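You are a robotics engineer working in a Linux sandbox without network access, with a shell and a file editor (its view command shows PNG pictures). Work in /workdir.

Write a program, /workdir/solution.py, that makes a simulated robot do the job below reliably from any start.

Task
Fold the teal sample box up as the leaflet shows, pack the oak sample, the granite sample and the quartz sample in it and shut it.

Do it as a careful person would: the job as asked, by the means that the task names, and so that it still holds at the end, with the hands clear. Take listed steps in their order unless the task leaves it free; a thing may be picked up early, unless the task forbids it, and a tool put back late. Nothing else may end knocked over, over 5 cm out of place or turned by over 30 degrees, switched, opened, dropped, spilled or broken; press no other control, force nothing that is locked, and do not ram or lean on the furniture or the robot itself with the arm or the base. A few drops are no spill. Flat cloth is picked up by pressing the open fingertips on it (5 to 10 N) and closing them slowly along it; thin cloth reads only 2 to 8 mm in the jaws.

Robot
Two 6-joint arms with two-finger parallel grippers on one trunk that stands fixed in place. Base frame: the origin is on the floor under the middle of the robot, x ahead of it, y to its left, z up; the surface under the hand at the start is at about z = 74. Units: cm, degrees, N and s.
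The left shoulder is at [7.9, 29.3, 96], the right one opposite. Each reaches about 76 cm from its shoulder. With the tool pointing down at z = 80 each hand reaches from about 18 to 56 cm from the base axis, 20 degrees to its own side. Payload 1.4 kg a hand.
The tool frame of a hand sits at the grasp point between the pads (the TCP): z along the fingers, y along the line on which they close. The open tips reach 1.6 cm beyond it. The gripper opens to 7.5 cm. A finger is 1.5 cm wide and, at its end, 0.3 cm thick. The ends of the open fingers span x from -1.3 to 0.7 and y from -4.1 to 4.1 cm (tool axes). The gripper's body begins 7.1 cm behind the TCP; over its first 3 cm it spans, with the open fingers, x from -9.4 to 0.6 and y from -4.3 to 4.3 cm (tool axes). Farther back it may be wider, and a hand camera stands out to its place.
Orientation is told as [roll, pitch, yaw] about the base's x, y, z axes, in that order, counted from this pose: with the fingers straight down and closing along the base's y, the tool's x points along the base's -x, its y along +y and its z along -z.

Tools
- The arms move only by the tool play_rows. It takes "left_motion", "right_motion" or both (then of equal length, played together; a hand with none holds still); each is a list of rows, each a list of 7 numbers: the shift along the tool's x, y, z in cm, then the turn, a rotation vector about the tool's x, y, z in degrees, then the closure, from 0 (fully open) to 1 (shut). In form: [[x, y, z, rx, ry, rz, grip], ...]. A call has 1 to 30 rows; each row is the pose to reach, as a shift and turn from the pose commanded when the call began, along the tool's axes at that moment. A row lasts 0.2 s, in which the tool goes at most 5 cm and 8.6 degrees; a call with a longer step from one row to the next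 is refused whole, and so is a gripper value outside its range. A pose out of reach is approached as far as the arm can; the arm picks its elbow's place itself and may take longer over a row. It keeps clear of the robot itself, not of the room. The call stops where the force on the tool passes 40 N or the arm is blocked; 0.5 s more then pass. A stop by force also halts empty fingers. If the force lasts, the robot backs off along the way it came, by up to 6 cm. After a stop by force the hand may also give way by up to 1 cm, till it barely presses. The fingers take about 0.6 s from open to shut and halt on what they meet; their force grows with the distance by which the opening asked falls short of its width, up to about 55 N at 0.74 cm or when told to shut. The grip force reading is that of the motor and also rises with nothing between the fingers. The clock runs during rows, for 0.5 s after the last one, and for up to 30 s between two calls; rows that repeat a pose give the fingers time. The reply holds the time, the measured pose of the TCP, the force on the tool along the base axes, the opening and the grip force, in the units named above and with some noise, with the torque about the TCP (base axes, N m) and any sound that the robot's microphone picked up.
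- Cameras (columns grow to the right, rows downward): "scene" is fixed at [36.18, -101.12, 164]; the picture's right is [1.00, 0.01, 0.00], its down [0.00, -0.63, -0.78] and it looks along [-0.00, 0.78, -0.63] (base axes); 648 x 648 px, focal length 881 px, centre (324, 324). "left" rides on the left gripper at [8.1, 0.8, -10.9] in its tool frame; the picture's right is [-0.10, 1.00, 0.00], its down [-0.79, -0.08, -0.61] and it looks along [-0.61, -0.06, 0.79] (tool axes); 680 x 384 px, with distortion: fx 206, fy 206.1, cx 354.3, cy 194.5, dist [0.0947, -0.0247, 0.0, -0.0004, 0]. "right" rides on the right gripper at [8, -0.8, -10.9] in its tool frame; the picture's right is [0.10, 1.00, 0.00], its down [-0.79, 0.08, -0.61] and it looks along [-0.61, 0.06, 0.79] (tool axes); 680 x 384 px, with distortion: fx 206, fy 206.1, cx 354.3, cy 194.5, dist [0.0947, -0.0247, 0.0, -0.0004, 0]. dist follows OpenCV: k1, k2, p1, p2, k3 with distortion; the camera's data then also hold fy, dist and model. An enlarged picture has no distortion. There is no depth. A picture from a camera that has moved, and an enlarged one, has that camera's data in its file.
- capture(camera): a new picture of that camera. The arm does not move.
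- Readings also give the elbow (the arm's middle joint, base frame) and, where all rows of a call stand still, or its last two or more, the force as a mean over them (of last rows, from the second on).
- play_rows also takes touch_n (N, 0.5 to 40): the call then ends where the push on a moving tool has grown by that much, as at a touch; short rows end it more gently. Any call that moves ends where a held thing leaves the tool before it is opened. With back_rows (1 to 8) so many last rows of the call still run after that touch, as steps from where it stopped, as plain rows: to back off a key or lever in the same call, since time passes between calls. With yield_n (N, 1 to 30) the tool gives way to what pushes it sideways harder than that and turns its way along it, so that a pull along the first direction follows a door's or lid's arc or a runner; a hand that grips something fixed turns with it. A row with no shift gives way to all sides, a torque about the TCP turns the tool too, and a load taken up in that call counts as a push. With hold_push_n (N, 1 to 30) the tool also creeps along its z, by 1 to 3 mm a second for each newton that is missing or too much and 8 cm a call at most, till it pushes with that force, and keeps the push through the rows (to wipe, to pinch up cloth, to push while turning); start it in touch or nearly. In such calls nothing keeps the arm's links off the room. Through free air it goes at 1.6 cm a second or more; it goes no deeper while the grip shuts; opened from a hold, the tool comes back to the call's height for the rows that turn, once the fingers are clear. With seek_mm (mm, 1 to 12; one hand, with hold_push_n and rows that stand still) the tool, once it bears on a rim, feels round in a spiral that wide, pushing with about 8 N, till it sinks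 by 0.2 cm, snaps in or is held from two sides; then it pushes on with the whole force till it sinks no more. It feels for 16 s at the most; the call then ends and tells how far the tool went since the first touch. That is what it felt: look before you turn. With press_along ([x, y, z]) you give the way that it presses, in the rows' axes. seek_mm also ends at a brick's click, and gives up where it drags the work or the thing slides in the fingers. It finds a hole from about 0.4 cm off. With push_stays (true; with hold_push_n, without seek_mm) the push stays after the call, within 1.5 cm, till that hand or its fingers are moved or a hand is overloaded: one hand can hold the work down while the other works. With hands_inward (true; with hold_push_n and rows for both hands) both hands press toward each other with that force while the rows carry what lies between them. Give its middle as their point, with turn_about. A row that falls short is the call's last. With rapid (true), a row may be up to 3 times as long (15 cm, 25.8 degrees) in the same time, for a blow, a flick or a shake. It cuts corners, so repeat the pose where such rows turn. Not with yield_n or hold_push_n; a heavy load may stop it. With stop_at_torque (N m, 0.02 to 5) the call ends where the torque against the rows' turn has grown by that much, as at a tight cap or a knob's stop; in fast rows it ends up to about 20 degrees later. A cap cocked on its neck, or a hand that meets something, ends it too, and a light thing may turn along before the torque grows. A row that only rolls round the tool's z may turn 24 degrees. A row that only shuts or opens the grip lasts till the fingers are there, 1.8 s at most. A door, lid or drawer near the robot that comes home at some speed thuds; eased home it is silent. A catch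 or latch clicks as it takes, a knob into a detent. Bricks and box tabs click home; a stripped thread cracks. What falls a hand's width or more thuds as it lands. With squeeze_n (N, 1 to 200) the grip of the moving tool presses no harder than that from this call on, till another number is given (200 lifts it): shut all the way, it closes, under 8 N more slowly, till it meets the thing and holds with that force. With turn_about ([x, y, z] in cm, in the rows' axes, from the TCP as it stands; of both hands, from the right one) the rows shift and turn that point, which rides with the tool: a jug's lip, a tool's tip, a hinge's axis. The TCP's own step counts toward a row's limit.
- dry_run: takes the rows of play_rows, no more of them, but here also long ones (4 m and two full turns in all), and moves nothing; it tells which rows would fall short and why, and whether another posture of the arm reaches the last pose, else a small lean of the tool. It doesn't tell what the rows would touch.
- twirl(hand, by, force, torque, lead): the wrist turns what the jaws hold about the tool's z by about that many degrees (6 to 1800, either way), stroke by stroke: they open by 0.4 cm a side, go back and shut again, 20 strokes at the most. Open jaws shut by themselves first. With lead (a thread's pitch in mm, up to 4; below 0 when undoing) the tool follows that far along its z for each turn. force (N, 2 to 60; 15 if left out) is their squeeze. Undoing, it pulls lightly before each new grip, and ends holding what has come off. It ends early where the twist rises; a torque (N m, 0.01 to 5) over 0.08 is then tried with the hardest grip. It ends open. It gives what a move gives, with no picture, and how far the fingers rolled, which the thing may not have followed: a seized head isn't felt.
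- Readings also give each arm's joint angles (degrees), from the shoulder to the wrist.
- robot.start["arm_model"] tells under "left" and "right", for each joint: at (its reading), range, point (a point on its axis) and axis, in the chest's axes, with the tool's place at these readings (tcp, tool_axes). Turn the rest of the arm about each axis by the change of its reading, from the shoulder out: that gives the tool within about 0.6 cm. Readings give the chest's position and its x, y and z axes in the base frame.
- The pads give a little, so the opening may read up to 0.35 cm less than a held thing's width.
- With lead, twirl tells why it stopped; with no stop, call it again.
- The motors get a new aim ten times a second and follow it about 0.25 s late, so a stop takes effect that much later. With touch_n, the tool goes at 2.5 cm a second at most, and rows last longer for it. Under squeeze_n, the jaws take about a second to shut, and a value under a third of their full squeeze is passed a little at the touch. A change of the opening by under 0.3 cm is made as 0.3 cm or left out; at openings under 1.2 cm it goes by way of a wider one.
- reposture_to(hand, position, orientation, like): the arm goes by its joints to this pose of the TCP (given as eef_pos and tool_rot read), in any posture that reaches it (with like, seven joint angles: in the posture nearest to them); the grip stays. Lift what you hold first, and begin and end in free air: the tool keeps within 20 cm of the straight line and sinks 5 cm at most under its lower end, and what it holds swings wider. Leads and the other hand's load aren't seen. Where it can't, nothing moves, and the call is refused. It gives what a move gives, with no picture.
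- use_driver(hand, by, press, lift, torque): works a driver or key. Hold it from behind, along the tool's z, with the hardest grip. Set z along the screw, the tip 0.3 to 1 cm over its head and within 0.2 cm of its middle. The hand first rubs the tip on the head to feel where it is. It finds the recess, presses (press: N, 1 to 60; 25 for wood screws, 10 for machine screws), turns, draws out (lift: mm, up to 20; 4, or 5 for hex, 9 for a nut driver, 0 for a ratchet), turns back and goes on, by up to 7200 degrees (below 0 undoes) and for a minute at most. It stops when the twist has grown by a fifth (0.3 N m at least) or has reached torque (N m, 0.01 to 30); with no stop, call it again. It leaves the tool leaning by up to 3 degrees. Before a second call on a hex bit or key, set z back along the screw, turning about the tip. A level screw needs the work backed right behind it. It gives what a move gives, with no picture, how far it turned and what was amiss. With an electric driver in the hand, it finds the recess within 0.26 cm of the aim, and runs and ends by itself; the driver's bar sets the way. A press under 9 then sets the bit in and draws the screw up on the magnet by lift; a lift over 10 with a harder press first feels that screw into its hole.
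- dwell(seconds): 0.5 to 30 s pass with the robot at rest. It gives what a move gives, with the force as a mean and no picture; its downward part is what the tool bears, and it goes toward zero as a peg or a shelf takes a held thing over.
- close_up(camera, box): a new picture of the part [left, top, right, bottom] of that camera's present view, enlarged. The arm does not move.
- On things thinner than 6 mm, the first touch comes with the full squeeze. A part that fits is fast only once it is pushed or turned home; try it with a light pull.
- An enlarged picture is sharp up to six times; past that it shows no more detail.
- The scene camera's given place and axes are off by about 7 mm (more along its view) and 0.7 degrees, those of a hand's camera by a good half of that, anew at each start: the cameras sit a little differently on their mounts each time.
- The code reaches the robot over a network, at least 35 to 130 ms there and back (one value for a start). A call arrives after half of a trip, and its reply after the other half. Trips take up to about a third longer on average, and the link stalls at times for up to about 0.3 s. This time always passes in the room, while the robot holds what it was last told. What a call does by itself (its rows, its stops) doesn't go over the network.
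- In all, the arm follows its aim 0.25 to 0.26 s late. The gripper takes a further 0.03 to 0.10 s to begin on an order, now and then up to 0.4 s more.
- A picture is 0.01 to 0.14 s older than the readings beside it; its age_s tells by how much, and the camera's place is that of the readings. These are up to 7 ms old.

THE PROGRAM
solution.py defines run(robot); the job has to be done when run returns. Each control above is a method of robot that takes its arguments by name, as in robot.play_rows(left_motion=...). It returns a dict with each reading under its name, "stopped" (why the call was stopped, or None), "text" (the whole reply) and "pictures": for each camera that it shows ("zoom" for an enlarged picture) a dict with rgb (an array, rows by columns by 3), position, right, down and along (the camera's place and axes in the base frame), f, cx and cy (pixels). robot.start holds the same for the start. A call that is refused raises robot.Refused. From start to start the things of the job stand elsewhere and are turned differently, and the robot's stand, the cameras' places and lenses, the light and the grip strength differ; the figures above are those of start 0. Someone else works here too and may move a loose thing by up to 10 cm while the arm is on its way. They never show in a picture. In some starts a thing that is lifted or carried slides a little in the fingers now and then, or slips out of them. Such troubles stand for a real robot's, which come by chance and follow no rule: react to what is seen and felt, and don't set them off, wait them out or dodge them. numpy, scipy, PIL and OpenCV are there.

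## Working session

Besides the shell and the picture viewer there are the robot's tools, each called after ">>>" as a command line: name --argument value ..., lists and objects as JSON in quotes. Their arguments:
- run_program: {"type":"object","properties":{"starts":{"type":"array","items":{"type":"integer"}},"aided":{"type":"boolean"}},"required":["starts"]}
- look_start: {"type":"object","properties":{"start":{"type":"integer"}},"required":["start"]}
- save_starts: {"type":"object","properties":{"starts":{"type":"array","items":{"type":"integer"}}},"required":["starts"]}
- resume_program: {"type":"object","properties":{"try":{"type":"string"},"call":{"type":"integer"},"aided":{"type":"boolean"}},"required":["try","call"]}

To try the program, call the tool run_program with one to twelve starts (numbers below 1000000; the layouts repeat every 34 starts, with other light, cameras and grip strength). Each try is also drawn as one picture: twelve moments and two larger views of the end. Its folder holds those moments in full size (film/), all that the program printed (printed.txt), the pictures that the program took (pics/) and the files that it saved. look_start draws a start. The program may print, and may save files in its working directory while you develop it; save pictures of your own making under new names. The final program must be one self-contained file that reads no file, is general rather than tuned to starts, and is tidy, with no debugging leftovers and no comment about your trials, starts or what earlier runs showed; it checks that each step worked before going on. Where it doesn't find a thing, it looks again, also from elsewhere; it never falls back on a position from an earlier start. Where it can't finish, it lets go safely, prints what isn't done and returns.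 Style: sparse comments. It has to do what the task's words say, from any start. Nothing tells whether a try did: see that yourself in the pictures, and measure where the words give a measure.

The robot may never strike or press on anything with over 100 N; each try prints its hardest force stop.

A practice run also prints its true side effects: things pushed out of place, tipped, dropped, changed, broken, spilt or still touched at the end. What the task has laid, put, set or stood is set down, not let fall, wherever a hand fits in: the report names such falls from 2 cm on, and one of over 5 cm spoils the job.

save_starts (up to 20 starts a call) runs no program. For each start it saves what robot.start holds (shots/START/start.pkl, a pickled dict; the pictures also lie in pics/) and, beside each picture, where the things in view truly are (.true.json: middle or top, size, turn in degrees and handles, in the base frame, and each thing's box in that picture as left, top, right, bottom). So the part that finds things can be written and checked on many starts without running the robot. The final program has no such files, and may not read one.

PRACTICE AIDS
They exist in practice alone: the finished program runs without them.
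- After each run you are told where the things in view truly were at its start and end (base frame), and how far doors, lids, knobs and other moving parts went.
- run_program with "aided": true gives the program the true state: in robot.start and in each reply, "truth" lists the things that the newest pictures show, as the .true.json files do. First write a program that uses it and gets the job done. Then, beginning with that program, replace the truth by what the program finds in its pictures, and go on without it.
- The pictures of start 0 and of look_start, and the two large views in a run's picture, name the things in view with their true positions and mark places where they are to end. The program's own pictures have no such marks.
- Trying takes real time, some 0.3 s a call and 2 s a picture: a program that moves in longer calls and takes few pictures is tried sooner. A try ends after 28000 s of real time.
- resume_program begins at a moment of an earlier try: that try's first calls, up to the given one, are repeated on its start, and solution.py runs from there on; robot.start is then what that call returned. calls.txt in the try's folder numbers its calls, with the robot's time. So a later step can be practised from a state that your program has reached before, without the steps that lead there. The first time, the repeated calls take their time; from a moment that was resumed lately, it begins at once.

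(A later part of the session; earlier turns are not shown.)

```bash
cd /workdir; cat job.py; cat arms.py
```

```text
from packing import *

# ---- The job

STARTED = 11


class Job(Packer):
    def carry_out(self, move):
        try:
            next(move, None)
        except Trouble as trouble:
            self.log('trouble:', trouble)  #dev
            self.let_go()
        self.survey()
        if self.lost:
            self.find_samples(self.lost)
            self.lost = []

    def let_go(self):
        for arm in self.arms:
            if not arm.at(arm.parked) and not arm.at(arm.aside):
                self.release(arm, 5, 0 if arm.width > .15 else None)

    def fits(self, poses, outline):
        """Whether the box lies safely on the table, clear of the robot and the leaflet."""
        points = placed(outline, poses)
        return (points[..., 0].mean(-1) > self.edge + 4) & (points[..., 0].min(-1) > 10) & (self.leaflet_gap(points) > .8)

    def stations(self, handy):
        """Poses for the box, those like the handy one first. That one is meant for a box with its lid to the left."""
        x, y, yaw = handy
        if cosd(self.box.pose[2]) < 0:
            y, yaw = -y, 180 - yaw
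        offsets = grid(np.arange(-12, 14, 1.5), np.arange(-24, 25, 3), np.arange(-60, 61, 7.5))
        poses = [x, y, self.box.pose[2] + wrap(yaw - self.box.pose[2])] + offsets[np.argsort(norm(offsets / [1, 2, 6]))]
        return poses[self.fits(poses, self.outline)]

    def work(self, what, pending, handy, tries=9):
        """Makes moves until none is pending; slides the box elsewhere when none can be made where it stands."""
        enough, before = .3, None
        for _ in range(tries):
            moves = pending(self.box)
            if not moves:
                return
            if before != (before := [(move.func, move.keywords.get('name')) for move in moves]):
                for arm in self.arms:
                    arm.tried = []
            plans = [move(self.box) for move in moves]
            margins = [next(plan) for plan in plans]
            self.log(what, [(move.func.__name__, move.keywords.get('name')) for move in moves], np.array(margins))  #dev
            if max(margins) > enough:
                self.carry_out(plans[np.argmax(margins)])
                enough = .3
            else:
                self.bring_box(self.station(moves, handy))
                enough = -.3
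        if pending(self.box):
            raise Trouble(what)

    def station(self, moves, handy):
        found = []
        for pose in self.stations(handy)[:500]:
            margins = np.array([next(move(self.box.moved(pose))) for move in moves])
            if found or margins.max() > 0:
                found.append((min(margins.max(), 1.2) + .3 * (margins > .7).sum() - .02 * len(found), pose))
            if len(found) > (5 if max(found, default=[0], key=lambda f: f[0])[0] > 1.3 else 60):
                break
        if not found:
            raise Trouble('no place was found to work on the box')
        self.log('station', *max(found, key=lambda f: f[0]), len(found))  #dev
        return max(found, key=lambda f: f[0])[1]

    def way_to(self, goal):
        """The next pose on the way to the goal, and a panel to slide the box by."""
        box, outline = self.box, self.outline
        names = [name for name in SIDES + ['inner wall', 'flap'] if name in SIDES or box.angle['front wall'] < 10]
        for raised in (True, False):
            for share, back in ((1, 0), (.6, 0), (.5, 3), (.3, 0), (.5, 6), (0, 4)):
                pose = box.pose + share * (goal - box.pose) - [back, 0, 0]
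                if self.leaflet_gap(placed(outline, np.linspace(box.pose, pose, 6)[1:])).min() < 0:
                    continue
                options = []
                for name in names:
                    if (box.angle[name] > STARTED) == raised:
                        margin = next(self.slide(box if raised else box.folded({name: 20}), name, pose))
                        options.append((min(margin, 1 if raised else next(self.crease(box, name)), 1) + box.angle[name] / 900, name))
                if options and max(options)[0] > .1:
                    return pose, max(options)[1]
        raise Trouble('the box cannot be moved')

    def bring_box(self, goal):
        for _ in range(8):
            pose, name = self.way_to(goal)
            path = placed(self.outline, np.r_[np.linspace(self.box.pose, pose, 6), [goal]])
            in_way = [sample for sample, at in self.loose.items() if sample_gap(at, path[1:-1]).min() < 1 or sample_gap(at, path[-1]) < 3]
            self.log('bring', pose, name, in_way)  #dev
            if in_way:
                self.put_aside(in_way[0], path.reshape(-1, 3))
                continue
            move = self.slide(self.box, name, pose) if self.box.angle[name] > STARTED else self.crease(self.box, name)
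            next(move)
            self.carry_out(move)
            if norm((self.box.pose - goal) / [1, 1.5, 4]) < 1.5:
                return
        raise Trouble('the box cannot be moved')

    def put_aside(self, name, taken):
        places, around = self.places, placed(rectangle(7, 4.5, 0), self.places)
        others = np.concatenate([taken] + [placed(rectangle(5, 2.3, 0), at) for other, at in self.loose.items() if other != name])
        gaps = np.array([sample_gap(place, others) for place in places])
        free = (gaps > 5) & (self.leaflet_gap(around) > 3) & (around[..., 0].min(-1) > self.edge)
        cost = (norm(places[:, :2] - self.loose[name][:2]) / 40 - np.minimum(gaps, 16) / 6 - np.minimum(np.abs(places[:, 1]), 48) / 15)[free]
        chosen = np.argsort(cost)[:150]
        move = self.carry(self.box, name, places[free][chosen], cost[chosen])
        if not len(chosen) or next(move) < 0:
            raise Trouble(f'the {name} sample is in the way')
        self.carry_out(move)
        self.log('aside', name, self.loose[name])  #dev

    def bends(self, names, least, top, dwell=.5):
        def pending(box):
            return [partial(self.tuck_ear, name=name, top=top, dwell=dwell) if kind(name) == 'ear' else
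                    partial(self.sweep, name=name, top=top, dwell=dwell) if box.angle[name] > STARTED else partial(self.crease, name=name)
                    for name in names if box.angle[name] < least]
        return pending

    def front_wall(self, box):
        if box.angle['front wall'] > 80 and box.angle['wall top'] > 45:
            return [] if self.clicked and self.pressed else [partial(self.latch)]
        if box.angle['inner wall'] < STARTED and box.angle['front wall'] < STARTED:
            return [partial(self.crease, name='inner wall')]
        leaning = [name for name in SIDES if box.angle[name] < 89.5 and name not in self.squared]
        return [partial(self.square, name=name) for name in leaning] or [partial(self.roll)]

    def square(self, box, name):
        """Sets a side upright, so that its ear lies low enough for the front wall to roll over it."""
        move = self.slide(box, name, angle=93)
        yield next(move)
        next(move, None)
        self.squared.add(name)

    def fold(self):
        self.work('raising the sides', self.bends(SIDES, 88.5, 160, 4), (39, 0, 22))
        self.mark('sides')  #dev
        self.work('turning the front ears in', self.bends(FRONT_EARS, 84, 155), (38, 0, 0))
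        self.mark('ears')  #dev
        self.work('rolling the front wall', self.front_wall, (39, 2, 10), 6)
        self.mark('wall')  #dev
        self.work('turning the back ears in', self.bends(BACK_EARS, 84, 155), (38, 0, -5))
        self.work('raising the wings', self.bends(WINGS, 86, 160), (35, -8, -18))
        self.work('raising the flap', self.bends(['flap'], 62, 128), (35, -8, -18))
        self.mark('folded')  #dev

    def packing(self, box):
        slots = in_room(box, SLOTS)
        for name, pose in list(self.loose.items()):
            for i, slot in enumerate(slots):
                if (apart(slot, pose) < [2, .9, 10]).all():
                    self.packed[name] = i
                    del self.loose[name]
        free = [i for i in range(len(slots)) if i not in self.packed.values()]
        goals = slots[[0] if 0 in free else free]
        return [partial(self.carry, name=name, goals=goals) for name in SAMPLES if name in self.loose][:1]

    def closing(self, box):
        slope = box.angle['back wall'] + box.angle['lid']
        if slope > 174:
            return []
        return [partial(self.shut if box.point('lid', 0, 28.35)[2] > TABLE + 2.2 else self.lift_lid)]

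    def finish(self):
        self.fold()
        self.find_samples(SAMPLES)
        self.work('packing the samples', self.packing, (38, -2, -5))
        self.mark('packed')  #dev
        for _ in range(3):
            self.work('shutting the lid', self.closing, (38, -2, -5), 7)
            self.take(self.robot.dwell(seconds=20))
            self.stirred = [LID]
            self.survey()
            if not self.closing(self.box):
                return
        raise Trouble('the lid does not stay shut')


def run(robot):
    job = Job(robot)
    try:
        job.study()
        job.finish()
        print('The box is folded, packed and shut.')
    except (Trouble, robot.Refused) as trouble:
        print('Not done:', trouble)
        with suppress(Trouble, robot.Refused):
            job.let_go()
            job.park()
from room import *

# ---- Moving


def leaning(tilts, yaw_step=20):
    """Tool rotations: every yaw, leaning every way by the given angles."""
    leans = [turn(heading(a), t) for t in tilts for a in range(0, 360 if t else 1, 30)]
    return (np.array(leans)[:, None] @ turn(Z, np.arange(0, 360, yaw_step)) @ DOWN).reshape(-1, 3, 3)


def tilt_of(R):
    return np.degrees(np.arccos(np.clip(-R[..., 2, 2], -1, 1)))


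def bulge(R, toward, depth):
    """How far the lowest centimetres of the shut fingers stand out from their tip in a direction."""
    points = OUTLINE @ np.swapaxes(R, -1, -2)
    return np.where(points[..., 2] < depth, dot(points, toward[..., None, :]), 0).max(-1)


class Stroke:
    """The best of many ways to lead a point of the tool along a path; it can be done if margin > 0."""

    def __init__(self, arm, rotations, points, forces=(0, 0, 0), on_tool=TIP, grip=1, cost=0, slabs=(), avoid=None):
        R = rotations if rotations.ndim == 4 else rotations[:, None]
        points = np.asarray(points, float) + np.zeros((len(R), 1, 1))
        q = arm.reach(points, R + np.zeros(points.shape + (3,)), on_tool)
        margin = arm.slack(q).min(-1) / 4
        cost = cost + np.zeros(len(R)) + sum(.35 * np.exp(-(norm(q[:, 0] - tried) / 15) ** 2) for tried in arm.tried)
        merit = lambda margin, cost: np.minimum(margin, 2) + 3 * np.minimum(margin - 1, 0) - cost
        order = np.argsort(-merit(margin, cost))
        self.arm, self.score, self.margin = arm, -np.inf, min(margin.max(), -1)
        for part in np.array_split(order, len(order) // 60 + 1):
            part = part[(margin[part] > -.5) & (merit(margin[part], cost[part]) > self.score)]
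            if not len(part):
                continue
            command, strain = arm.strained(q[part], points[part], np.broadcast_to(forces, points.shape)[part])
            cost[part] += np.interp(strain.max(-1), [.6, 1, 3], [0, .3, 7])
            true, told = arm.balls(q[part], grip), arm.told(command, grip)
            room = np.minimum(margin[part], np.minimum(arm.slack(command) / 4, trunk_gap(told) + .5).min(-1))
            left = room > -.5
            if left.any():
                room[left] = np.minimum(room[left], room_gap(true[left], slabs).min(-1) + 1)
                left = room > -.5
            if avoid is not None and left.any():
                room[left] = np.minimum(room[left], np.minimum(arm_gap(true[left], avoid[0]), arm_gap(told[left], avoid[1])).min(-1) - .5)
            i = np.argmax(merit(room, cost[part]))
            if merit(room, cost[part])[i] > self.score and room[i] > -.5:
                self.score, self.margin, self.choice = merit(room, cost[part])[i], room[i], part[i]
                self.q, self.points, self.command, self.swept = q[part[i]], points[part[i]], command[i], (true[i], told[i])
                self.R = arm.forward(self.q)[1]


def best(strokes):
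    return max(strokes, key=lambda stroke: stroke.score)


def route(arm, start, goal, slabs, grip, other, effort=0):
    """The least gap and the joint angles of a way through the air, coming down from above."""
    def gaps(ways):
        q = ways[:, :-1, None] + np.diff(ways, axis=1)[:, :, None] * np.linspace(0, 1, 10)[:, None]
        told = arm.told(q, grip)
        room = np.minimum(trunk_gap(told) + 1, room_gap(arm.balls(q, grip), slabs))[:, :-1]
        return np.minimum(np.minimum(room, arm.slack(q)[:, :-1] + 7).min((1, 2)), arm_gap(told, other).min((1, 2))) - .5
    found, rng = (-np.inf, None), np.random.default_rng(0)
    enough = min(arm_gap(arm.told(np.array([start, goal]), grip), other).min() - .8, 1)
    for clear in (7, 12, 20):
        a, b = (arm.raised(q, max(TABLE + clear - arm.forward(q)[0][2], 0)) for q in (start, goal))
        for via in (np.linspace(a, b, 4)[1:3], [np.r_[arm.parked[:3], b[3:]]] * 2, [arm.parked] * 2):
            way = np.array([a, *via, b, goal])
            found = max(found, (gaps(way[None])[0], way), key=lambda f: f[0])
            if found[0] > enough:
                return found
    for _ in range(effort):
        ways = found[1] + rng.normal(size=(30, 5, 6)) * np.outer([0, 1, 1, 0, 0], [3, 3, 5, 7, 7, 15])
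        found = max(found, *zip(gaps(ways), ways), key=lambda f: f[0])
        if found[0] > min(enough, .4):
            break
    return found


class Body:
    """The robot's two arms and its cameras."""

    def __init__(self, robot):
        self.robot, self.reply = robot, robot.start
        self.arms = left, right = Arm('left', robot.start), Arm('right', robot.start)
        left.other, right.other = right, left
        self.scene = View(robot.start['pictures']['scene'])

    def take(self, reply):
        self.reply = reply
        for arm in self.arms:
            arm.read(reply)

    def rows(self, arm, path, grips, speed, spin):
        rows, now = [], np.r_[arm.q, arm.grip if np.ndim(grips) else grips]
        for goal in np.c_[path, np.broadcast_to(grips, len(path))]:
            if rows and np.allclose(goal, now):
                continue
            for count in range(1, 300):
                between = np.linspace(now, goal, count + 1)
                p, R = arm.nominal.forward(between[:, :6] - arm.offset)
                if norm(np.diff(p, axis=0)).max() <= speed and norm(rotvec(np.swapaxes(R[:-1], 1, 2) @ R[1:])).max() <= spin:
                    break
            rows += list(between[1:])
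            now = goal
        return rows

    def play(self, paths, grip=None, speed=4., spin=8., rest=2, carrying=False, **options):
        """Leads the arms through lists of joint angles; False if a stop or a limit cut it short."""
        rows = {arm: self.rows(arm, path, arm.grip if grip is None else grip, speed, spin) for arm, path in paths.items()}
        count = max(map(len, rows.values())) + rest
        rows = {arm: np.array(r + r[-1:] * (count - len(r))) for arm, r in rows.items()}
        for first in range(0, count, 30):
            part, motion = {arm: r[first:first + 30] for arm, r in rows.items()}, {}
            for arm, r in part.items():
                (p0, R0), (p, R) = arm.nominal.forward(arm.order), arm.nominal.forward(r[:, :6] - arm.offset)
                motion[arm.name + '_motion'] = np.c_[(p - p0) @ R0, rotvec(R0.T @ R), r[:, 6].clip(0, 1)].tolist()
            self.take(self.robot.play_rows(**motion, **options))
            stop, text = self.reply['stopped'] or '', self.reply['text']
            for arm, r in part.items():
                arm.order, arm.grip = r[-1, :6] - arm.offset, r[-1, 6]
            if not stop and 'short by' not in text:
                continue
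            for arm in self.arms:
                arm.unsure = True
                if arm in part or f'({arm.name} hand)' in stop:
                    arm.order = arm.reading
            row = re.search(r'in row (\d+)', text)
            if carrying or not row or 'left the tool' not in text:
                return False
            left = {arm: r[min(first + int(row[1]), count - 1):] for arm, r in rows.items()}
            return self.play({arm: r[:, :6] for arm, r in left.items()}, next(iter(left.values()))[:, 6], speed, spin, 0, **options)
        return True

    def jaws(self, arm, grip, rest=3, **options):
        return self.play({arm: [arm.q]}, grip, rest=rest, **options)

    def settle(self, arm, goal, near=.2, **options):
        """Takes up the slack of the joints until the tip stands where it should."""
        for _ in range(4):
            if norm(arm.tip() - arm.tip(q=goal)) > near:
                self.play({arm: [arm.q + np.clip(.8 * (goal - arm.now), -2, 2)]}, **options)

    def bear(self, arm, point, force):
        """Corrects the command until the hand is felt to exert the force at the point."""
        for _ in range(4):
            error = arm.loaded(arm.now, point, force) - arm.now - arm.give(arm.now, arm.tip(0 * Z), -arm.force, -100 * arm.torque)
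            twist = 100 * arm.torque + np.cross(arm.tip(0 * Z) - point, arm.force)
            if norm(twist[:2]) > 20 or norm((arm.force + force)[:2]) > 2:
                self.play({arm: [arm.q + np.clip(error, -4, 4)]})

    def anchor(self, arm):
        """Sets the commanded pose anew after a stop has left it in doubt."""
        if arm.unsure:
            p, R = arm.nominal.forward(arm.order)
            angles = Rotation.from_matrix(R @ DOWN).as_euler('xyz', degrees=True)
            self.take(self.robot.reposture_to(hand=arm.name, position=p.tolist(), orientation=angles.tolist(), like=arm.joints))
            arm.unsure = False

    def picture(self, arm, window):
        view = View(self.robot.close_up(camera=arm.name if arm else 'scene', box=[int(v) for v in window])['pictures']['zoom'], arm)
        if not arm:
            view.given, view.spread = (self.scene.at, self.scene.R), self.scene.spread
            view.place()
        return view

    def look(self, arm, points, tiles=1):
        """Enlarged pictures of the points, from a hand's camera or, with no arm, the scene's."""
        given = self.robot.start['pictures'][arm.name if arm else 'scene']
        at, R = self.scene.at, self.scene.R
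        if arm:
            p, tool = arm.forward(arm.now)
            at, R = p + tool @ arm.mount[0], tool @ arm.mount[1]
        d = (points - at) @ R
        d = d[d[:, 2] > .3 * norm(d)]
        xy = d[:, :2] / d[:, 2:]
        r2, (k1, k2) = dot(xy, xy)[:, None].clip(0, 3), given.get('dist', (0, 0))[:2]
        size = np.array(given['rgb'].shape[1::-1])
        pixels = np.clip([given['cx'], given['cy']] + given['f'] * xy * (1 + k1 * r2 + k2 * r2 ** 2), 0, size)
        if len(pixels) < 2:
            return []
        parts = np.array_split(pixels[np.argsort(pixels[:, np.ptp(pixels / size, axis=0).argmax()])], tiles)
        cuts = [np.r_[part, following[:1]] for part, following in zip(parts, parts[1:] + parts[-1:])]
        return [self.picture(arm, np.r_[np.maximum(c.min(0) - size / 24, 0), np.minimum(c.max(0) + size / 24, size)]) for c in cuts]
```

```bash
cd /workdir; cat moves.py
```

```text
from survey import *

# ---- Folding. Each move is a generator: it plans for a given box, yields its margin, and acts when resumed.

SPOTS = {'side': (-6, -3, 0, 3, 6), 'wall': (-2, 0, 2), 'wing': (-2, 0, 2), 'flap': (-5, 0, 5)}
SPRING = {'side': .6, 'ear': .18, 'wing': .38, 'flap': .3}
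HOLDING, SWEEPING, STIRRING = leaning([0, 15, 30, 42], 30), leaning([0, 8, 16, 24]), leaning([0, 12, 22], 15)
SIDES, FRONT_EARS, BACK_EARS, WINGS = ([f'left {part}', f'right {part}'] for part in ('side', 'front ear', 'back ear', 'wing'))
ROLLED = [dict(zip(('front wall', 'wall top', 'inner wall'), angles)) for angles in
          [*grid((0, 15, 30, 42, 52, 60), (0, 35), range(20, 130, 15)), (90, 75, 105), (90, 90, 90)]]
# Rolling the front wall: the pushing fingertip's place and force (outward, upward), the opening and the lean
RISING = [[12, -.1, 0, 0, 0, 35], [9.2, 0, -1, 0, 0, 35], [8.5, 2.6, -1, 1.2, 0, 35], [6.4, 5, -2.5, 1, 0, 35],
          [4.2, 6.4, -3, 0, 0, 35], [4.2, 6.4, -3, -.5, 6, 35], [1.7, 7.1, -3.3, -1.5, 6, 35], [-.9, 6.9, -3.5, -3, 5, 35],
          [-1.8, 6.1, -4, -8, 4, 35]]
RISEN = [[-.9, 6.6, 0, 0, 7.5, 35], [-4.2, 6.2, -2, 0, 7.5, 35], [-5.6, 6.5, -8, 0, 7.5, 35], [-2.6, 5.6, -7, 0, 3.8, 40]]
ROLLING = [[-2.2, 5, -3, -9.5, 3.8, 35], [-2.2, 3.8, -2, -10.5, 3.3, 25], [-2.1, 2.7, 0, -8, 2.8, 12], [-2.1, 1.8, 0, -3, 2.6, 0],
           [-.32, 1.8, 0, 0, 0, 0]]


def kind(name):
    return name.split()[-1]


def hanging_on(name):
    return [other for other in HINGES if name in lineage(other)]


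def across_jaws(out, pitches):
    """Upright tool rotations whose jaws close along `out`, either way round."""
    return np.concatenate([turn(out, pitches) @ turn(Z, bearing(out) + yaw) @ DOWN for yaw in (-90, 90)])


def crease_moment(name, angle, start):
    """N cm: the card is springy at first and then gives."""
    return SPRING[kind(name)] * np.maximum(np.minimum(angle - start, 16 + .365 * (angle - 16)), 0)


def arc(out, up, angle):
    """The directions along a panel and off its outer face."""
    return np.outer(cosd(angle), out) + np.outer(sind(angle), up), np.outer(sind(angle), out) - np.outer(cosd(angle), up)


def any_angle(name, low=-48, high=126):
    return [{name: angle} for angle in range(low, high, 4)]


class Folder(Surveyor):
    def with_holder(self, box, strokes, spots, costs, force, slabs, rotations=HOLDING, grip=1):
        """The best stroke and a place where the other hand can hold the card down meanwhile, with their margin."""
        found = -np.inf, -1, None, None
        for stroke in sorted((s for s in strokes if s.margin > -.5), key=lambda s: -s.score):
            arm, middle = stroke.arm, stroke.points[len(stroke.points) // 2]
            for cost, spot in sorted(zip(costs(stroke), spots), key=lambda c: c[0]):
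                if stroke.score + 2 - cost < found[0] + .3 or spot[0] < self.edge + 2 or (spot - middle)[1] * arm.side > 5:
                    continue
                holder = Stroke(arm.other, rotations, [spot], -Z * force, TIP, grip, (tilt_of(rotations) / 30) ** 2 + cost, slabs, stroke.swept)
                if stroke.score + holder.score > found[0] and route(arm, arm.parked, stroke.q[0], self.slabs(box), 1, np.r_[holder.swept])[0] > 0:
                    found = stroke.score + holder.score, min(stroke.margin, holder.margin), stroke, holder
        return found[1:]

    def land(self, arm, q, grip=1, near=.25, sink=.5, check=False, **options):
        """Brings a hand down on the card or the table without skidding."""
        above = arm.raised(q, 1.5)
        self.go(arm, above, grip, **{'squeeze_n': 200, **options})
        if check:
            self.confirm(arm)
        self.settle(arm, above, 2 * near)
        close = arm.raised(q, .5)
        self.must({arm: [arm.q + close - above]}, speed=1)
        self.settle(arm, close, near)
        self.must({arm: [arm.q + arm.raised(q, -sink) - close]}, speed=1)

    def hold(self, holder):
        self.land(holder.arm, holder.q[0], near=.5, check=True)
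        self.press(holder)

    def press(self, holder):
        arm = holder.arm
        if not any(self.play({arm: holder.q + share * (holder.command - holder.q)}, speed=1.5) for share in (1, .8, .65)):
            raise Trouble('the box cannot be held')
        self.tell(arm, 'hold', holder.points[0])  #dev

    def must(self, paths, *grip, **options):
        if not self.play(paths, *grip, **options):
            raise Trouble('a move was cut short')

    def release(self, arm, height=3, grip=None):
        """Takes the load off a hand, opens it if asked, and lifts it."""
        self.play({arm: [arm.now]}, rest=0)
        if grip is not None:
            self.jaws(arm, grip)
        self.play({arm: [arm.raised(arm.q, height)]}, speed=2, rest=0)

    def crease(self, box, name, top=58, squeeze=22):
        """Starts a fold: one finger holds the card down behind the crease while the other lifts the cut edge."""
        middle, axis, out, _ = box.crease(name)
        length, fold, pitches, force = PANELS[name][3], np.linspace(0, top, 6), np.arange(-25, 26, 5.), -27 * Z - 7 * out

        def rolling(R, width):
            """Tool rotations and the inner fingertip's place on the tool, as the jaws roll over it."""
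            span = np.c_[width - length + length * cosd(fold), length * sind(fold)]
            span, R = np.r_[[7.5 * heading(-2.3)[:2]], span], R[..., None, :, :]
            tips = TIP - X * np.clip(8 * R[..., 2, :1], -.6, .6) + Y * (np.sign(R[..., 1] @ -out) * (norm(span) / 2 + .1))[..., None]
            return turn(axis, bearing(span)) @ R, tips
        spots = [middle + axis * s - out * (6.95 - length) + Z * CARD / 2 for s in SPOTS[kind(name)]]
        spots = [p for p in spots if min(p[0], p[0] + 7.7 * out[0]) > self.edge + 1]
        if not spots:
            yield -1
        (R, fingers), slabs = rolling(across_jaws(out, pitches), 6.8), self.slabs(box, spared=hanging_on(name))
        stroke = best(Stroke(arm, R, [spot] * 7, force, fingers, .1, np.tile(np.abs(pitches), 2) / 25 + norm(spot - middle) / 12, slabs)
                      for arm in self.arms for spot in spots)
        yield stroke.margin
        self.stirred = [any_angle(name, 0, 60)]
        arm, spot, finger = stroke.arm, stroke.points[0], fingers[stroke.choice, 0]
        self.land(arm, stroke.q[0], 0, .15, check=True, squeeze_n=squeeze)
        self.tell(arm, 'landed', arm.tip(finger) - spot)  #dev
        self.must({arm: [arm.loaded(stroke.q[0], spot + out * 1.6, force * Z)]}, speed=1)
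        self.bear(arm, arm.tip(finger) + out * 1.6, force)
        self.tell(arm, 'bear', arm.tip(finger) - spot, arm.tip(finger * [1, -1, 1]) - spot - out * 7.7, 'cop', (100*arm.torque+np.cross(Z*1.6,arm.force)) @ axis / max(arm.force[2], 1))  #dev
        self.jaws(arm, 1, 8, squeeze_n=squeeze)
        self.tell(arm, 'clamp', self.reply[arm.name + '_grasp_force'])  #dev
        if arm.width < length + .6:
            raise Trouble('the finger slid over the edge')
        R, fingers = rolling(arm.forward(arm.now)[1], arm.width)
        spot = arm.tip(fingers[1])
        self.play({arm: arm.loaded(arm.reach(spot, R, fingers), spot, force)[2:]}, rest=1)
        self.tell(arm, 'rolled')  #dev
        self.release(arm, 4, 0)

    def sweep(self, box, name, top, dwell=1):
        """Bends a started fold far over with one finger, so that it springs back to about upright."""
        middle, axis, out, up = box.crease(name)
        length, start = PANELS[name][3], box.angle[name]
        angle = np.array([start, *[a for a in range(30, 165, 15) if start + 5 < a < top - 5], top])
        (along, face), overlap = arc(out, up, angle), np.interp(angle, [45, 90, 120, 150], [.9, 1.6, 1.6, 1])
        radius = length - overlap
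        tips = np.where((angle < 90)[:, None], along * length - np.outer(overlap, up) + out * .5, along * radius[:, None] + face * .45)
        tips[:, 2] = np.maximum(tips[:, 2] * (angle != start if start < 55 else 1), -.1)
        slope = np.interp(angle, [0, 60, 90, 120, 150, 180], [10, 10, -10, -50, -78, -90])
        moment = crease_moment(name, angle, start) * np.interp(angle, [120, 150, 160], [1, 1.8, 2.8] if kind(name) == 'side' else [1, 1.2, 1.5])
        forces = (moment / np.where(angle < 90, length, radius) / sind(angle + slope))[:, None] * arc(-out, up, slope)[0]
        tips, forces, angle = np.r_[tips[:1] + out * 1.3, tips], np.r_[[0 * Z], forces], np.r_[start, angle]
        lean = -np.degrees(np.arcsin(SWEEPING[:, :, 2] @ out))
        usable = (SWEEPING[:, :, 0] @ out < .25) & (lean > -3)
        R, cost, slabs = SWEEPING[usable], np.abs(lean[usable] - 14) / 20, self.slabs(box.folded({name: angle}), hanging_on(name))
        strokes = [Stroke(arm, R, middle + axis * s + tips, forces, cost=cost + tilt_of(R) / 50 + abs(s) / 10, slabs=slabs)
                   for arm in self.arms for s in SPOTS[kind(name)]]
        parent = PANELS[name][0]
        spots = box.point(parent, *grid((-6, -2, 2, 6), (-4, 0, 4) if parent == 'floor' else (15, 18, 21, 24, 26.5)).T, CARD / 2)
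        spots = spots[(spots - middle) @ out < -length - 3]
        margin, stroke, holder = self.with_holder(box, strokes, spots, lambda stroke: ((spots - stroke.points[0]) @ axis / 8) ** 2, 19,
                                                  self.slabs(box) + box.folded({name: top}).slabs())
        yield margin
        self.stirred = [any_angle(name, 0)] + [any_angle(ear) for ear in hanging_on(name)[1:]]
        arm = stroke.arm
        self.hold(holder)
        self.land(arm, stroke.q[0], near=.35, sink=.2)
        self.tell(arm, 'down', stroke.points[0])  #dev
        self.push_over(stroke, angle, -out)
        self.tell(arm, 'swept', stroke.points[-1], -forces[-1])  #dev
        self.take(self.robot.dwell(seconds=dwell))
        back = [arm.raised(q, .5) for q in stroke.q[angle >= 100][::-1]]
        self.play({arm: back + [arm.raised(back[-1], 4)]}, speed=2, rest=0)
        self.release(holder.arm)

    def push_over(self, stroke, angle, way):
        """The finger bears down only once the panel has come far enough over; else it would slide down to the crease."""
        arm, extra, first = stroke.arm, np.zeros(6), 1
        for gate in sorted({*np.flatnonzero(np.isin(angle, (105, 135))), len(angle) - 1}):
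            self.must({arm: (stroke.command + np.outer(sind(angle), extra))[first:gate + 1]}, speed=1.5, rest=0)
            for _ in range(4):
                behind = (stroke.points[gate] - arm.tip()) @ way
                self.tell(arm, 'gate', angle[gate], behind, arm.tip()[2] - stroke.points[gate, 2])  #dev
                if behind < .4 or angle[gate] > 135:
                    break
                step = arm.reach(stroke.points[gate] + way * min(behind + .3, 1.2), stroke.R[gate]) - stroke.q[gate]
                self.must({arm: [arm.q + step]}, rest=0)
                extra += step / sind(angle[gate])
            first = gate + 1

    def tuck_ear(self, box, name, top, dwell=1):
        """One hand holds the side upright, so that its ear clears the floor; the other pushes the ear well past the corner."""
        side = PANELS[name][0]
        upright = box.folded({side: 89})
        middle, axis, out, up = upright.crease(name)
        start, radius = box.angle[name], 4.
        angle = np.r_[start, np.linspace(start, top, 8)]
        along, face = arc(out, up, angle)
        tips = middle + along * radius + face * np.r_[1.35, [.15] * 8][:, None]
        tips[:, 2] = TABLE + 2.2
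        forces = -face * (crease_moment(name, angle, start) * np.interp(angle, [130, 160], [1, 1.7]) / radius)[:, None]
        R = np.concatenate([STIRRING[:, None] @ turn(Z, -np.sign(axis[2]) * share * (angle - start)) for share in (0, .25, .5)])
        proud = bulge(R, -face, 2.6)
        R, proud = R[proud.max(-1) < 2], proud[proud.max(-1) < 2]
        strokes = [Stroke(arm, R, tips + face * proud[..., None], forces, cost=tilt_of(R[:, 0]) / 40 + proud.mean(-1),
                          slabs=self.slabs(upright, spared=[name])) for arm in self.arms]
        foot, hinge, outward, _ = box.crease(side)
        margin, stroke, holder = self.with_holder(box, strokes, foot + np.outer([0, 3, 6], -out) + 2.4 * Z, lambda stroke: [0, 0, 0], 14,
                                                  self.slabs(box, spared=[side]), turn(hinge, -1) @ across_jaws(outward, np.arange(-45, 46, 7.5)), .5)
        yield margin
        self.stirred = [any_angle(name)]
        arm, helper, held = stroke.arm, holder.arm, holder.q[0]
        self.take_hold(helper, helper.raised(held, 3.6), held, .5)
        self.press(holder)
        self.go(arm, stroke.q[0], 1, squeeze_n=200)
        self.settle(arm, stroke.q[0], .4)
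        self.must({arm: stroke.command[1:]}, speed=1.5, rest=0)
        self.tell(arm, 'swept', stroke.points[-1], -forces[-1]); self.tell(helper, 'hold'); self.peek(name, 7)  #dev
        self.take(self.robot.dwell(seconds=dwell))
        back = stroke.q[angle > 65][::-1]
        self.play({arm: [*back, arm.raised(back[-1], 5)]}, speed=2, rest=0)
        tipped = turn(hinge, 4)
        self.play({helper: [helper.reach(foot + tipped @ (helper.tip() - foot), tipped @ holder.R[0])]})
        self.jaws(helper, .5)
        self.play({helper: [helper.raised(helper.q, 4)]}, speed=2, rest=0)

    def take_hold(self, arm, above, q, grip, squeeze=25):
        """Comes down over a raised panel and takes it between the fingers."""
        self.go(arm, above, grip, squeeze_n=squeeze)
        self.settle(arm, above)
        self.confirm(arm)
        self.must({arm: [arm.q + q - above]}, speed=1.5)
        self.settle(arm, q, .7)
        self.jaws(arm, 1, 6)
        self.tell(arm, 'grip', arm.tip(q=q))  #dev

    def slide(self, box, name, goal=None, angle=None):
        """Takes a raised panel between the fingers, which sets it to their angle, and slides the box to a new pose."""
        lift, goal = (0, box.pose) if goal is None else (.7, goal)
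        angle = angle or max(box.angle[name], 50)
        half = max(PANELS[name][3] * sind(abs(angle - box.angle[name])) + .5, 1.9)
        radius, grip = max(2.2, ((half + .3) * cosd(angle) + .2) / sind(angle)), 1 - half / 3.75
        pitches, poses = np.arange(-30, 31, 10.), np.linspace(box.pose, goal, 5)[[0, 0, 1, 2, 3, 4, 4]]
        middle, axis, out, up = box.moved([0, 0, 0]).crease(name)
        R = turn(Z, poses[:, 2]) @ (turn(axis, angle - 90) @ across_jaws(out, pitches))[:, None]
        tips = middle + np.outer(radius + np.r_[3.3, [0] * 5, 3.3], arc(out, up, angle)[0]) + np.outer([0, 0, 1, 1, 1, .3, 0], Z * lift)
        slabs = self.slabs(box, spared=PANELS)
        near = [(placed(centre[None], poses)[:, 0], turn(Z, poses[:, 2]) @ axes, size, which)
                for centre, axes, size, which in box.moved([0, 0, 0]).slabs(spared=[name])]
        stroke = best(Stroke(arm, R, placed((tips + axis * s)[:, None], poses)[:, 0], grip=grip, slabs=slabs + near,
                             cost=np.tile(np.abs(pitches), 2) / 30 + abs(s) / 15) for arm in self.arms for s in SPOTS[kind(name)])
        yield stroke.margin
        self.stirred = [any_angle(name, 0)]
        arm, q = stroke.arm, stroke.q
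        self.take_hold(arm, *q[:2], grip)
        self.box = box.moved(goal)
        self.must({arm: q[2:6]}, speed=2, spin=4)
        self.settle(arm, q[5], .4)
        self.jaws(arm, grip)
        self.play({arm: [q[6]]}, speed=2, rest=0)

    def roll(self, box):
        """Raises the front wall by its far edge, rolls the inner wall over the ears, and pinches the two together."""
        middle, axis, out, up = box.crease('front wall')
        way = np.array((RISING if box.angle['front wall'] < 30 else RISEN) + ROLLING)
        slabs, strokes = self.slabs(box, spared=hanging_on('front wall') + FRONT_EARS), []
        for arm, s, pitch in product(self.arms, (0, -3.5, 3.5), np.arange(-30, 31, 15.)):
            R = turn(axis, -way[:, 5]) @ across_jaws(out, [pitch])[:, None]
            pusher = TIP + Y * (np.sign(R[..., 1] @ -out) * way[:, 4] / 2)[..., None]
            strokes.append(Stroke(arm, R, middle + axis * s + way[:, :2] @ [out, up], way[:, 2:4] @ [out, up], pusher, .3,
                                  abs(pitch) / 30 + abs(s) / 12, slabs))
        spots = box.point('floor', *grid((-4, 0, 4), (1, 4, 7, 11)).T, CARD / 2)
        margin, stroke, holder = self.with_holder(box, strokes, spots, lambda stroke: norm(spots - middle) / 20, 16, self.slabs(box))
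        yield margin
        self.stirred = [ROLLED]
        arm, grips = stroke.arm, 1 - way[:, 4] / 7.5
        self.hold(holder)
        self.land(arm, stroke.q[0], grips[0], .35, .2)
        self.must({arm: stroke.command[1:-1]}, grips[1:-1], speed=1, spin=3)
        self.tell(arm, 'rolled', arm.tip() - arm.tip(q=stroke.q[-2])); self.peek()  #dev
        if arm.tip()[2] > TABLE + 3.6:
            raise Trouble('the fingers did not get down beside the front wall')
        self.settle(arm, stroke.q[-2], 1.1)
        self.must({arm: [arm.now + stroke.q[-1] - stroke.q[-2]]}, 1, speed=1, rest=7)
        self.tell(arm, 'pinch'); self.peek()  #dev
        if not .7 < arm.width < 1.15:
            raise Trouble('the inner wall did not come down')
        self.seat(arm)
        self.release(arm, 7, .3)
        self.release(holder.arm)

    def seat(self, arm):
        """With the pinch eased, the inner finger strokes the inner wall down, so that its tabs enter the slots."""
        for squeeze in (15, 8, 8, 200, 8):
            self.jaws(arm, 1, 6, squeeze_n=squeeze)
            self.tell(arm, 'eased', self.reply[arm.name + '_grasp_force'])  #dev
            if self.reply[arm.name + '_grasp_force'] < 12:
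                break
        self.must({arm: [arm.loaded(arm.now, arm.tip(), -24 * Z)]}, speed=.5, rest=4)
        self.listen()
        self.tell(arm, 'seated', self.reply.get('heard')); self.peek()  #dev

    def listen(self):
        self.clicked |= 'click' in (self.reply.get('heard') or '')

    def latch(self, box):
        """Presses the doubled front wall home, with the fingertips' length across it."""
        middle, axis, out, _ = box.crease('front wall')
        roll, pitch, yaw = grid(range(-24, 25, 12), (-12, 0, 12), (-25, 0, 25, 155, 180, 205)).T
        R = turn(out, roll) @ turn(axis, pitch) @ turn(Z, bearing(out) + yaw) @ DOWN
        slabs = self.slabs(box.folded(ROLLED[-1]), hanging_on('front wall') + SIDES, FRONT_EARS)
        stroke = best(Stroke(arm, R, [middle + axis * s - out * .5 + 5.3 * Z], -26 * Z, cost=(roll / 30) ** 2 + (pitch / 15) ** 2 + abs(s) / 10, slabs=slabs)
                      for arm in self.arms for s in (0, -4, 4))
        yield stroke.margin
        self.stirred = [ROLLED]
        arm, q, spot = stroke.arm, stroke.q[0], stroke.points[0]
        self.land(arm, arm.raised(q, .3), near=.12, check=True)
        self.tell(arm, 'landed', spot)  #dev
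        for force in (14, 22, 29):
            self.must({arm: [arm.loaded(q, spot, -Z * force)]}, speed=1)
            self.listen()
            self.tell(arm, 'latch', spot, self.reply.get('heard')); self.peek()  #dev
            if arm.tip()[2] < spot[2] - 2:
                raise Trouble('the finger missed the top of the wall')
        self.pressed = True
        self.release(arm)
```

```bash
cd /workdir; cat survey.py; cat box.py
```

```text
from arms import *

# ---- Knowing where things are

COARSE, FINE = (4, 4, 3, 2, 1.2, .7, .4, .3, .3), (1.5, 1, .6, .4, .3, .3)
ANYWHERE = grid(np.arange(17, 79, 2), np.arange(-66, 63, 2), np.arange(0, 180, 30))


def sample_gap(pose, points):
    """Least distance over the table from a sample to the points."""
    d = np.abs((points * [1, 1, 0] - pose * [1, 1, 0]) @ turn(Z, pose[2]))[..., :2] - SAMPLE[:2]
    return norm(np.maximum(d, 0)).min(-1)


class Surveyor(Body):
    def __init__(self, robot):
        super().__init__(robot)
        self.box, self.loose, self.packed = Box([40, 0, 0]), {}, {}
        self.squared = set()
        self.stirred, self.lost, self.doubted, self.clicked, self.pressed = [], [], False, False, False

    def slabs(self, box=None, touched=(), spared=()):
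        """What the arms must keep off; for a box in another place, samples in its way count as gone."""
        box = box or self.box
        leaning = turn(Z, self.leaflet[2]) @ turn(Y, LEAFLET_LEAN)
        found = [(np.r_[self.leaflet[:2], TABLE] + leaning[:, 2] * LEAFLET[2], leaning, LEAFLET + [1.4, 1.4, 0], ALL)]
        for name, pose in self.loose.items():
            if name not in spared and (np.array_equal(box.pose, self.box.pose) or sample_gap(pose, placed(self.outline, box.pose)) > 3):
                found.append((np.r_[pose[:2], TABLE + 1], turn(Z, pose[2]), SAMPLE + [1, 1, 1], ALL))
        return found + box.slabs(touched, spared)

    def leaflet_gap(self, points):
        depth, across, up = np.moveaxis((points - np.r_[self.leaflet[:2], TABLE]) @ turn(Z, self.leaflet[2]), -1, 0)
        return np.maximum(up * np.tan(np.radians(LEAFLET_LEAN)) - depth, np.abs(across) - LEAFLET[1]).min(-1)

    def way(self, arm, q, grip, effort=0):
        other = arm.other
        return route(arm, arm.q, q, self.slabs(), grip, other.told(np.array([other.q, other.now]), other.grip), effort)

    def go(self, arm, q, grip=None, **options):
        grip, other = arm.grip if grip is None else grip, arm.other
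        if other.at(other.parked) and arm_gap(arm.balls(q, grip), other.balls(other.q, 0)) < 10:
            self.play({other: [other.aside]}, rest=0)
        gap, way = self.way(arm, q, grip, 10)
        arm.tried.append(q)
        if gap < 0: self.log('route gap %.1f' % gap)  #dev
        if not self.play({arm: way}, grip, **options):
            raise Trouble('the way was blocked')

    def park(self):
        for arm in sorted(self.arms, key=lambda arm: (arm.at(arm.aside), -self.way(arm, arm.parked, 0)[0])):
            if not arm.at(arm.parked):
                self.go(arm, arm.parked, 0)
            self.anchor(arm)

    def overview(self, aside=0):
        """Steep pictures of the whole table."""
        views = []
        for x, z, pitch in ((29, 96.5, 5), (43, 101, -12), (51, 104, -27)):
            self.play({arm: [arm.reach(np.array([x, (32 + aside) * arm.side, z]), turn(Y, pitch) @ DOWN)] for arm in self.arms}, 0, rest=3)
            views += [self.picture(arm, (left, 0, left + 320, 181)) for arm in self.arms for left in (40, 350)]
        self.play({arm: [arm.parked] for arm in self.arms})
        return views

    def tour(self, arm, count=7):
        """Pictures of the flat blank from postures as unlike as can be."""
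        middle = self.box.point('floor', 0, 6)
        R = leaning([15, 32], 30)[:, None]
        tips = grid((28, 35, 42), middle[1] + np.arange(-12, 13, 8), (TABLE + 7, TABLE + 14))
        lens = tips + apply(R, arm.mount[0] - TIP)
        ray = apply(R, [-.35, 0, 1])
        aimed = (norm(lens + ray * ((TABLE - lens[..., 2]) / ray[..., 2])[..., None] - middle) < 13) & (ray[..., 2] < -.6)
        q = arm.reach(tips, R + 0 * lens[..., None])[aimed]
        q = q[arm.slack(q) > 10]
        B = arm.balls(q, 0)
        free = (trunk_gap(B) > 3) & (arm_gap(B, arm.other.balls(arm.other.q, 0)) > 4) & (room_gap(B, self.slabs()) > 3)
        q, chosen, views = q[free], [arm.parked], []
        for _ in range(count):
            chosen.append(q[np.argmax(norm((q[:, None] - chosen) / [40, 40, 40, 30, 25, 90]).min(1))])
        for pose in sorted(chosen[1:], key=lambda pose: pose[5]):
            self.go(arm, pose, 0, rest=3)
            views.append(self.picture(arm, (140, 10, 570, 253)))
        self.park()
        return views

    def study(self):
        """Finds the blank and, from pictures of it, how the arms truly stand; then all the rest."""
        for aside in (0, 8, -8):
            chart = self.overview(aside)
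            for arm in self.arms:
                arm.table_colour = table_colour([view for view in chart if view.arm is arm])
            self.leaflet = find_leaflet(chart)[1]
            views = chart + [self.picture(None, (0, 0, *self.scene.rgb.shape[1::-1]))]
            spots = grid(np.arange(22, 62, 3), np.arange(-36, 37, 3), np.arange(-90, 90, 12))
            guesses = [find_box(chart, self.box, spots + [0, 0, yaw]) for yaw in (0, 180)]
            if self.calibrate(views, max(guesses, key=lambda guess: self.calibrate(views, guess))) < .4:
                continue
            tours = {arm: self.tour(arm) for arm in self.arms}
            fingertips = {arm: find_fingertips(tours[arm]) for arm in self.arms}
            self.box, shares = fit(self.box, sum(tours.values(), views), COARSE, {}, 2, fingertips)
            self.log('study %.2f' % shares['all'], self.box.pose, *[arm.errors for arm in self.arms])  #dev
            if shares['all'] > .5:
                self.scene.slip, self.scene.spread = views[-1].slip, np.repeat([.2, .1], 3)
                self.scene.place()
                self.leaflet, self.edge, self.places = find_leaflet(chart)[1], find_table_edge(chart), find_places(chart)
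                return self.find_samples(SAMPLES, chart)
        raise Trouble('the flat box was not found')

    def calibrate(self, views, guess):
        for arm in self.arms:
            arm.errors = np.zeros(15)
        for view in views:
            view.slip = np.zeros(6)
        self.box, shares = fit(guess, views, COARSE, {}, 4, dict.fromkeys(self.arms, ()))
        return shares['all']

    def find_samples(self, names, views=None):
        poses = ANYWHERE[self.leaflet_gap(placed(rectangle(5, 2.3, 1), ANYWHERE)) > -1]
        for aside in (0, 8, -8, 16):
            views = views or self.overview(aside)
            found = {name: find_sample(views, name, poses) for name in names}
            self.log('samples', found, 'leaflet', self.leaflet, 'edge', self.edge)  #dev
            self.loose.update({name: pose for name, (score, pose) in found.items() if score > .9})
            names, views = [name for name in names if found[name][0] <= .9], None
            if not names:
                return
        raise Trouble(f'the {names[0]} sample was not found')

    @property
    def outline(self):
        """Points all over the box, were it at the origin."""
        return spread_over(self.box.moved([0, 0, 0]))

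    def survey(self):
        """Measures the box anew, the folds just worked on over their whole range."""
        self.park()
        views, box = [], self.box
        for aside in (None, 0, 8):
            if aside is not None:
                views = self.overview(aside)
                box = find_box(views, box, self.box.pose + grid(np.arange(-18, 19, 3), np.arange(-18, 19, 3), np.arange(-60, 61, 10)))
            around = np.r_[box.corners(), box.corners() * [1, 1, 0] + (TABLE + 5) * Z]
            views += [view for arm in self.arms for view in self.look(arm, around, 2)] + self.look(None, around)
            box = fit(box, views, COARSE, {}, 3)[0]
            for states in self.stirred:
                box = scan(box, views, states, 2 if len(states[0]) > 1 else .7)
            box, shares = fit(box, views, FINE, dict.fromkeys(HINGES, 6))
            self.seen(box, shares)  #dev
            if shares['all'] > .4:
                self.box, self.stirred = box, []
                return
        raise Trouble('the box was lost from view')

    def confirm(self, arm):
        """A last look before touching the box, in case it was moved."""
        around = self.box.corners()
        seen, shares = fit(self.box, self.look(arm, around) + self.look(None, around), FINE, {})
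        self.log('confirm %.2f' % shares['all'], seen.pose - self.box.pose)  #dev
        self.doubted = not self.doubted and (shares['all'] < .3 or norm((seen.pose - self.box.pose) / [1, 1, 4]) > .7)
        if self.doubted:
            raise Trouble('the box is not where it was')
from core import *

# ---- The box: u runs to its right, v toward its lid

CARD = 0.3
# name: parent, middle of the crease and outward heading on the flat blank, length, half the extent along the crease
PANELS = {
    'floor': (None, (0, -8.15), 90, 16.3, 9.65),
    'left side': ('floor', (-9.65, 0), 180, 4.95, 7.81),
    'right side': ('floor', (9.65, 0), 0, 4.95, 7.81),
    'left front ear': ('left side', (-12.2, -7.81), -90, 6.05, 2.22),
    'right front ear': ('right side', (12.2, -7.81), -90, 6.05, 2.22),
    'left back ear': ('left side', (-12.2, 7.81), 90, 5.65, 2.22),
    'right back ear': ('right side', (12.2, 7.81), 90, 5.65, 2.22),
    'front wall': ('floor', (0, -8.15), -90, 4.92, 9.8),
    'wall top': ('front wall', (0, -13.07), -90, .68, 9.4),
    'inner wall': ('wall top', (0, -13.75), -90, 4.8, 9.3),
    'back wall': ('floor', (0, 8.15), 90, 4.91, 9.65),
    'lid': ('back wall', (0, 13.06), 90, 15.29, 9.21),
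    'left wing': ('lid', (-9.21, 21), 180, 4.05, 6.5),
    'right wing': ('lid', (9.21, 21), 0, 4.05, 6.5),
    'flap': ('lid', (0, 28.35), 90, 4.05, 8.4),
}
HINGES = list(PANELS)[1:]
# Convex pieces of the blank's right half
PIECES = [
    ('floor', [(9.65, -8.15), (9.65, 8.15)]),
    ('front wall', [(9.8, -13.07), (9.8, -8.15)]),
    ('wall top', [(9.42, -13.75), (9.42, -13.07)]),
    ('inner wall', [(9.15, -18.55), (9.42, -13.75)]),
    ('back wall', [(9.68, 8.15), (9.68, 13.06)]),
    ('lid', [(9.21, 13.06), (9.21, 28.35)]),
    ('flap', [(8.68, 28.35), (7.5, 32.4)]),
    ('inner wall', [(3.85, -18.87), (6.85, -18.87), (7.15, -18.55), (3.55, -18.55)]),
    ('right side', [(9.65, -7.81), (14.6, -7.81), (14.6, 7.81), (9.65, 7.81)]),
    ('right front ear', [(10, -13.87), (13.5, -13.87), (14.43, -11.8), (14.43, -7.81), (10, -7.81)]),
    ('right back ear', [(10, 7.81), (14.43, 7.81), (14.43, 11.4), (13.5, 13.45), (10, 13.45)]),
    ('right wing', [(9.21, 13.62), (10.6, 14.2), (11.8, 15.45), (12.7, 16.9), (13.27, 18.1), (13.27, 26.1), (9.21, 27.75)]),
    ('slot', [(3.55, -7.68), (7.15, -7.68), (7.15, -7.32), (3.55, -7.32)]),
]


def lineage(name):
    return [] if name == 'floor' else [name] + lineage(PANELS[name][0])


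class Piece:
    """A prism of card, with points along its cut edges."""

    def __init__(self, name, corners):
        self.teal = name != 'slot'
        self.name, half = name if self.teal else 'floor', CARD / 2 + .01 * (not self.teal)
        a = self.corners = np.c_[corners, np.zeros(len(corners))]
        b = np.roll(a, -1, 0)
        along = (b - a) / norm(b - a)[:, None]
        self.sides, self.middles = np.cross(along, Z), (a + b) / 2
        self.normals, self.offsets = np.vstack([Z, -Z, self.sides]), np.r_[half, half, dot(self.sides, a)]
        counts = np.ceil(norm(b - a) / .6).astype(int)
        rim = np.concatenate([p + np.outer(np.arange(.5, n) / n, q - p) for p, q, n in zip(a, b, counts)])
        self.rim, self.along = np.r_[rim + half * Z, rim - half * Z], np.tile(np.repeat(along, counts, 0), (2, 1))

    def join(self, pieces):
        def covered(points):
            return self.teal & np.any([(points @ p.normals.T < p.offsets).all(-1) for p in pieces if p.teal], 0)
        cut = ~covered(self.rim * [1, 1, 0] + .05 * np.cross(self.along, Z))
        self.rim, self.along = self.rim[cut], self.along[cut]
        self.colours = np.r_[self.teal, self.teal, covered(self.middles + .05 * self.sides)]


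def cut_blank():
    pieces = []
    for name, corners in PIECES:
        twin = [(-u, v) for u, v in corners[::-1]]
        if len(corners) == 2:
            pieces.append(Piece(name, corners + twin))
        else:
            pieces += [Piece(name, corners), Piece(name.replace('right', 'left'), twin)]
    for piece in pieces:
        piece.join(pieces)
    return pieces


BLANK = cut_blank()


class Box:
    def __init__(self, pose, angle=()):
        self.pose, self.angle = np.array(pose, float), {**dict.fromkeys(HINGES, 0.), **dict(angle)}
        self.frames = {'floor': (turn(Z, self.pose[2]), np.array([*self.pose[:2], TABLE + CARD / 2]))}

    def folded(self, angle):
        return Box(self.pose, {**self.angle, **angle})

    def moved(self, pose):
        return Box(pose, self.angle)

    def frame(self, name):
        """Rotation and shift that carry a panel from the flat blank to the room."""
        if name not in self.frames:
            parent, middle, out = PANELS[name][:3]
            (R, t), fold, middle = self.frame(parent), turn(heading(out - 90), self.angle[name]), np.array([*middle, 0])
            self.frames[name] = R @ fold, t + apply(R, middle - fold @ middle)
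        return self.frames[name]

    def point(self, name, u, v, w=0):
        R, t = self.frame(name)
        return t + apply(R, np.stack(np.broadcast_arrays(u, v, w), -1))

    def crease(self, name):
        """Middle of a panel's crease, its axis, and the parent's outward direction and inner normal."""
        parent, middle, out = PANELS[name][:3]
        R, t = self.frame(parent)
        return t + R @ [*middle, 0], R @ heading(out - 90), R @ heading(out), R[:, 2]

    def corners(self, names=PANELS):
        return np.concatenate([self.point(p.name, *p.corners.T) for p in BLANK if p.name in names])

    def slabs(self, touched=(), spared=()):
        """The panels that stand up, each with the balls of the arm that must keep off it."""
        found = []
        for name, (_, middle, out, length, half) in PANELS.items():
            R, t = self.frame(name)
            centre = t + apply(R, [*middle, 0] + heading(out) * length / 2)
            axes, size = R @ turn(Z, out), np.array([length / 2, half, CARD / 2])
            if name not in spared and np.max(centre[..., 2] + np.abs(axes[..., 2, :]) @ size) > TABLE + .6:
                found.append((centre, axes, size, BULK if name in touched else ALL))
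        return found
```

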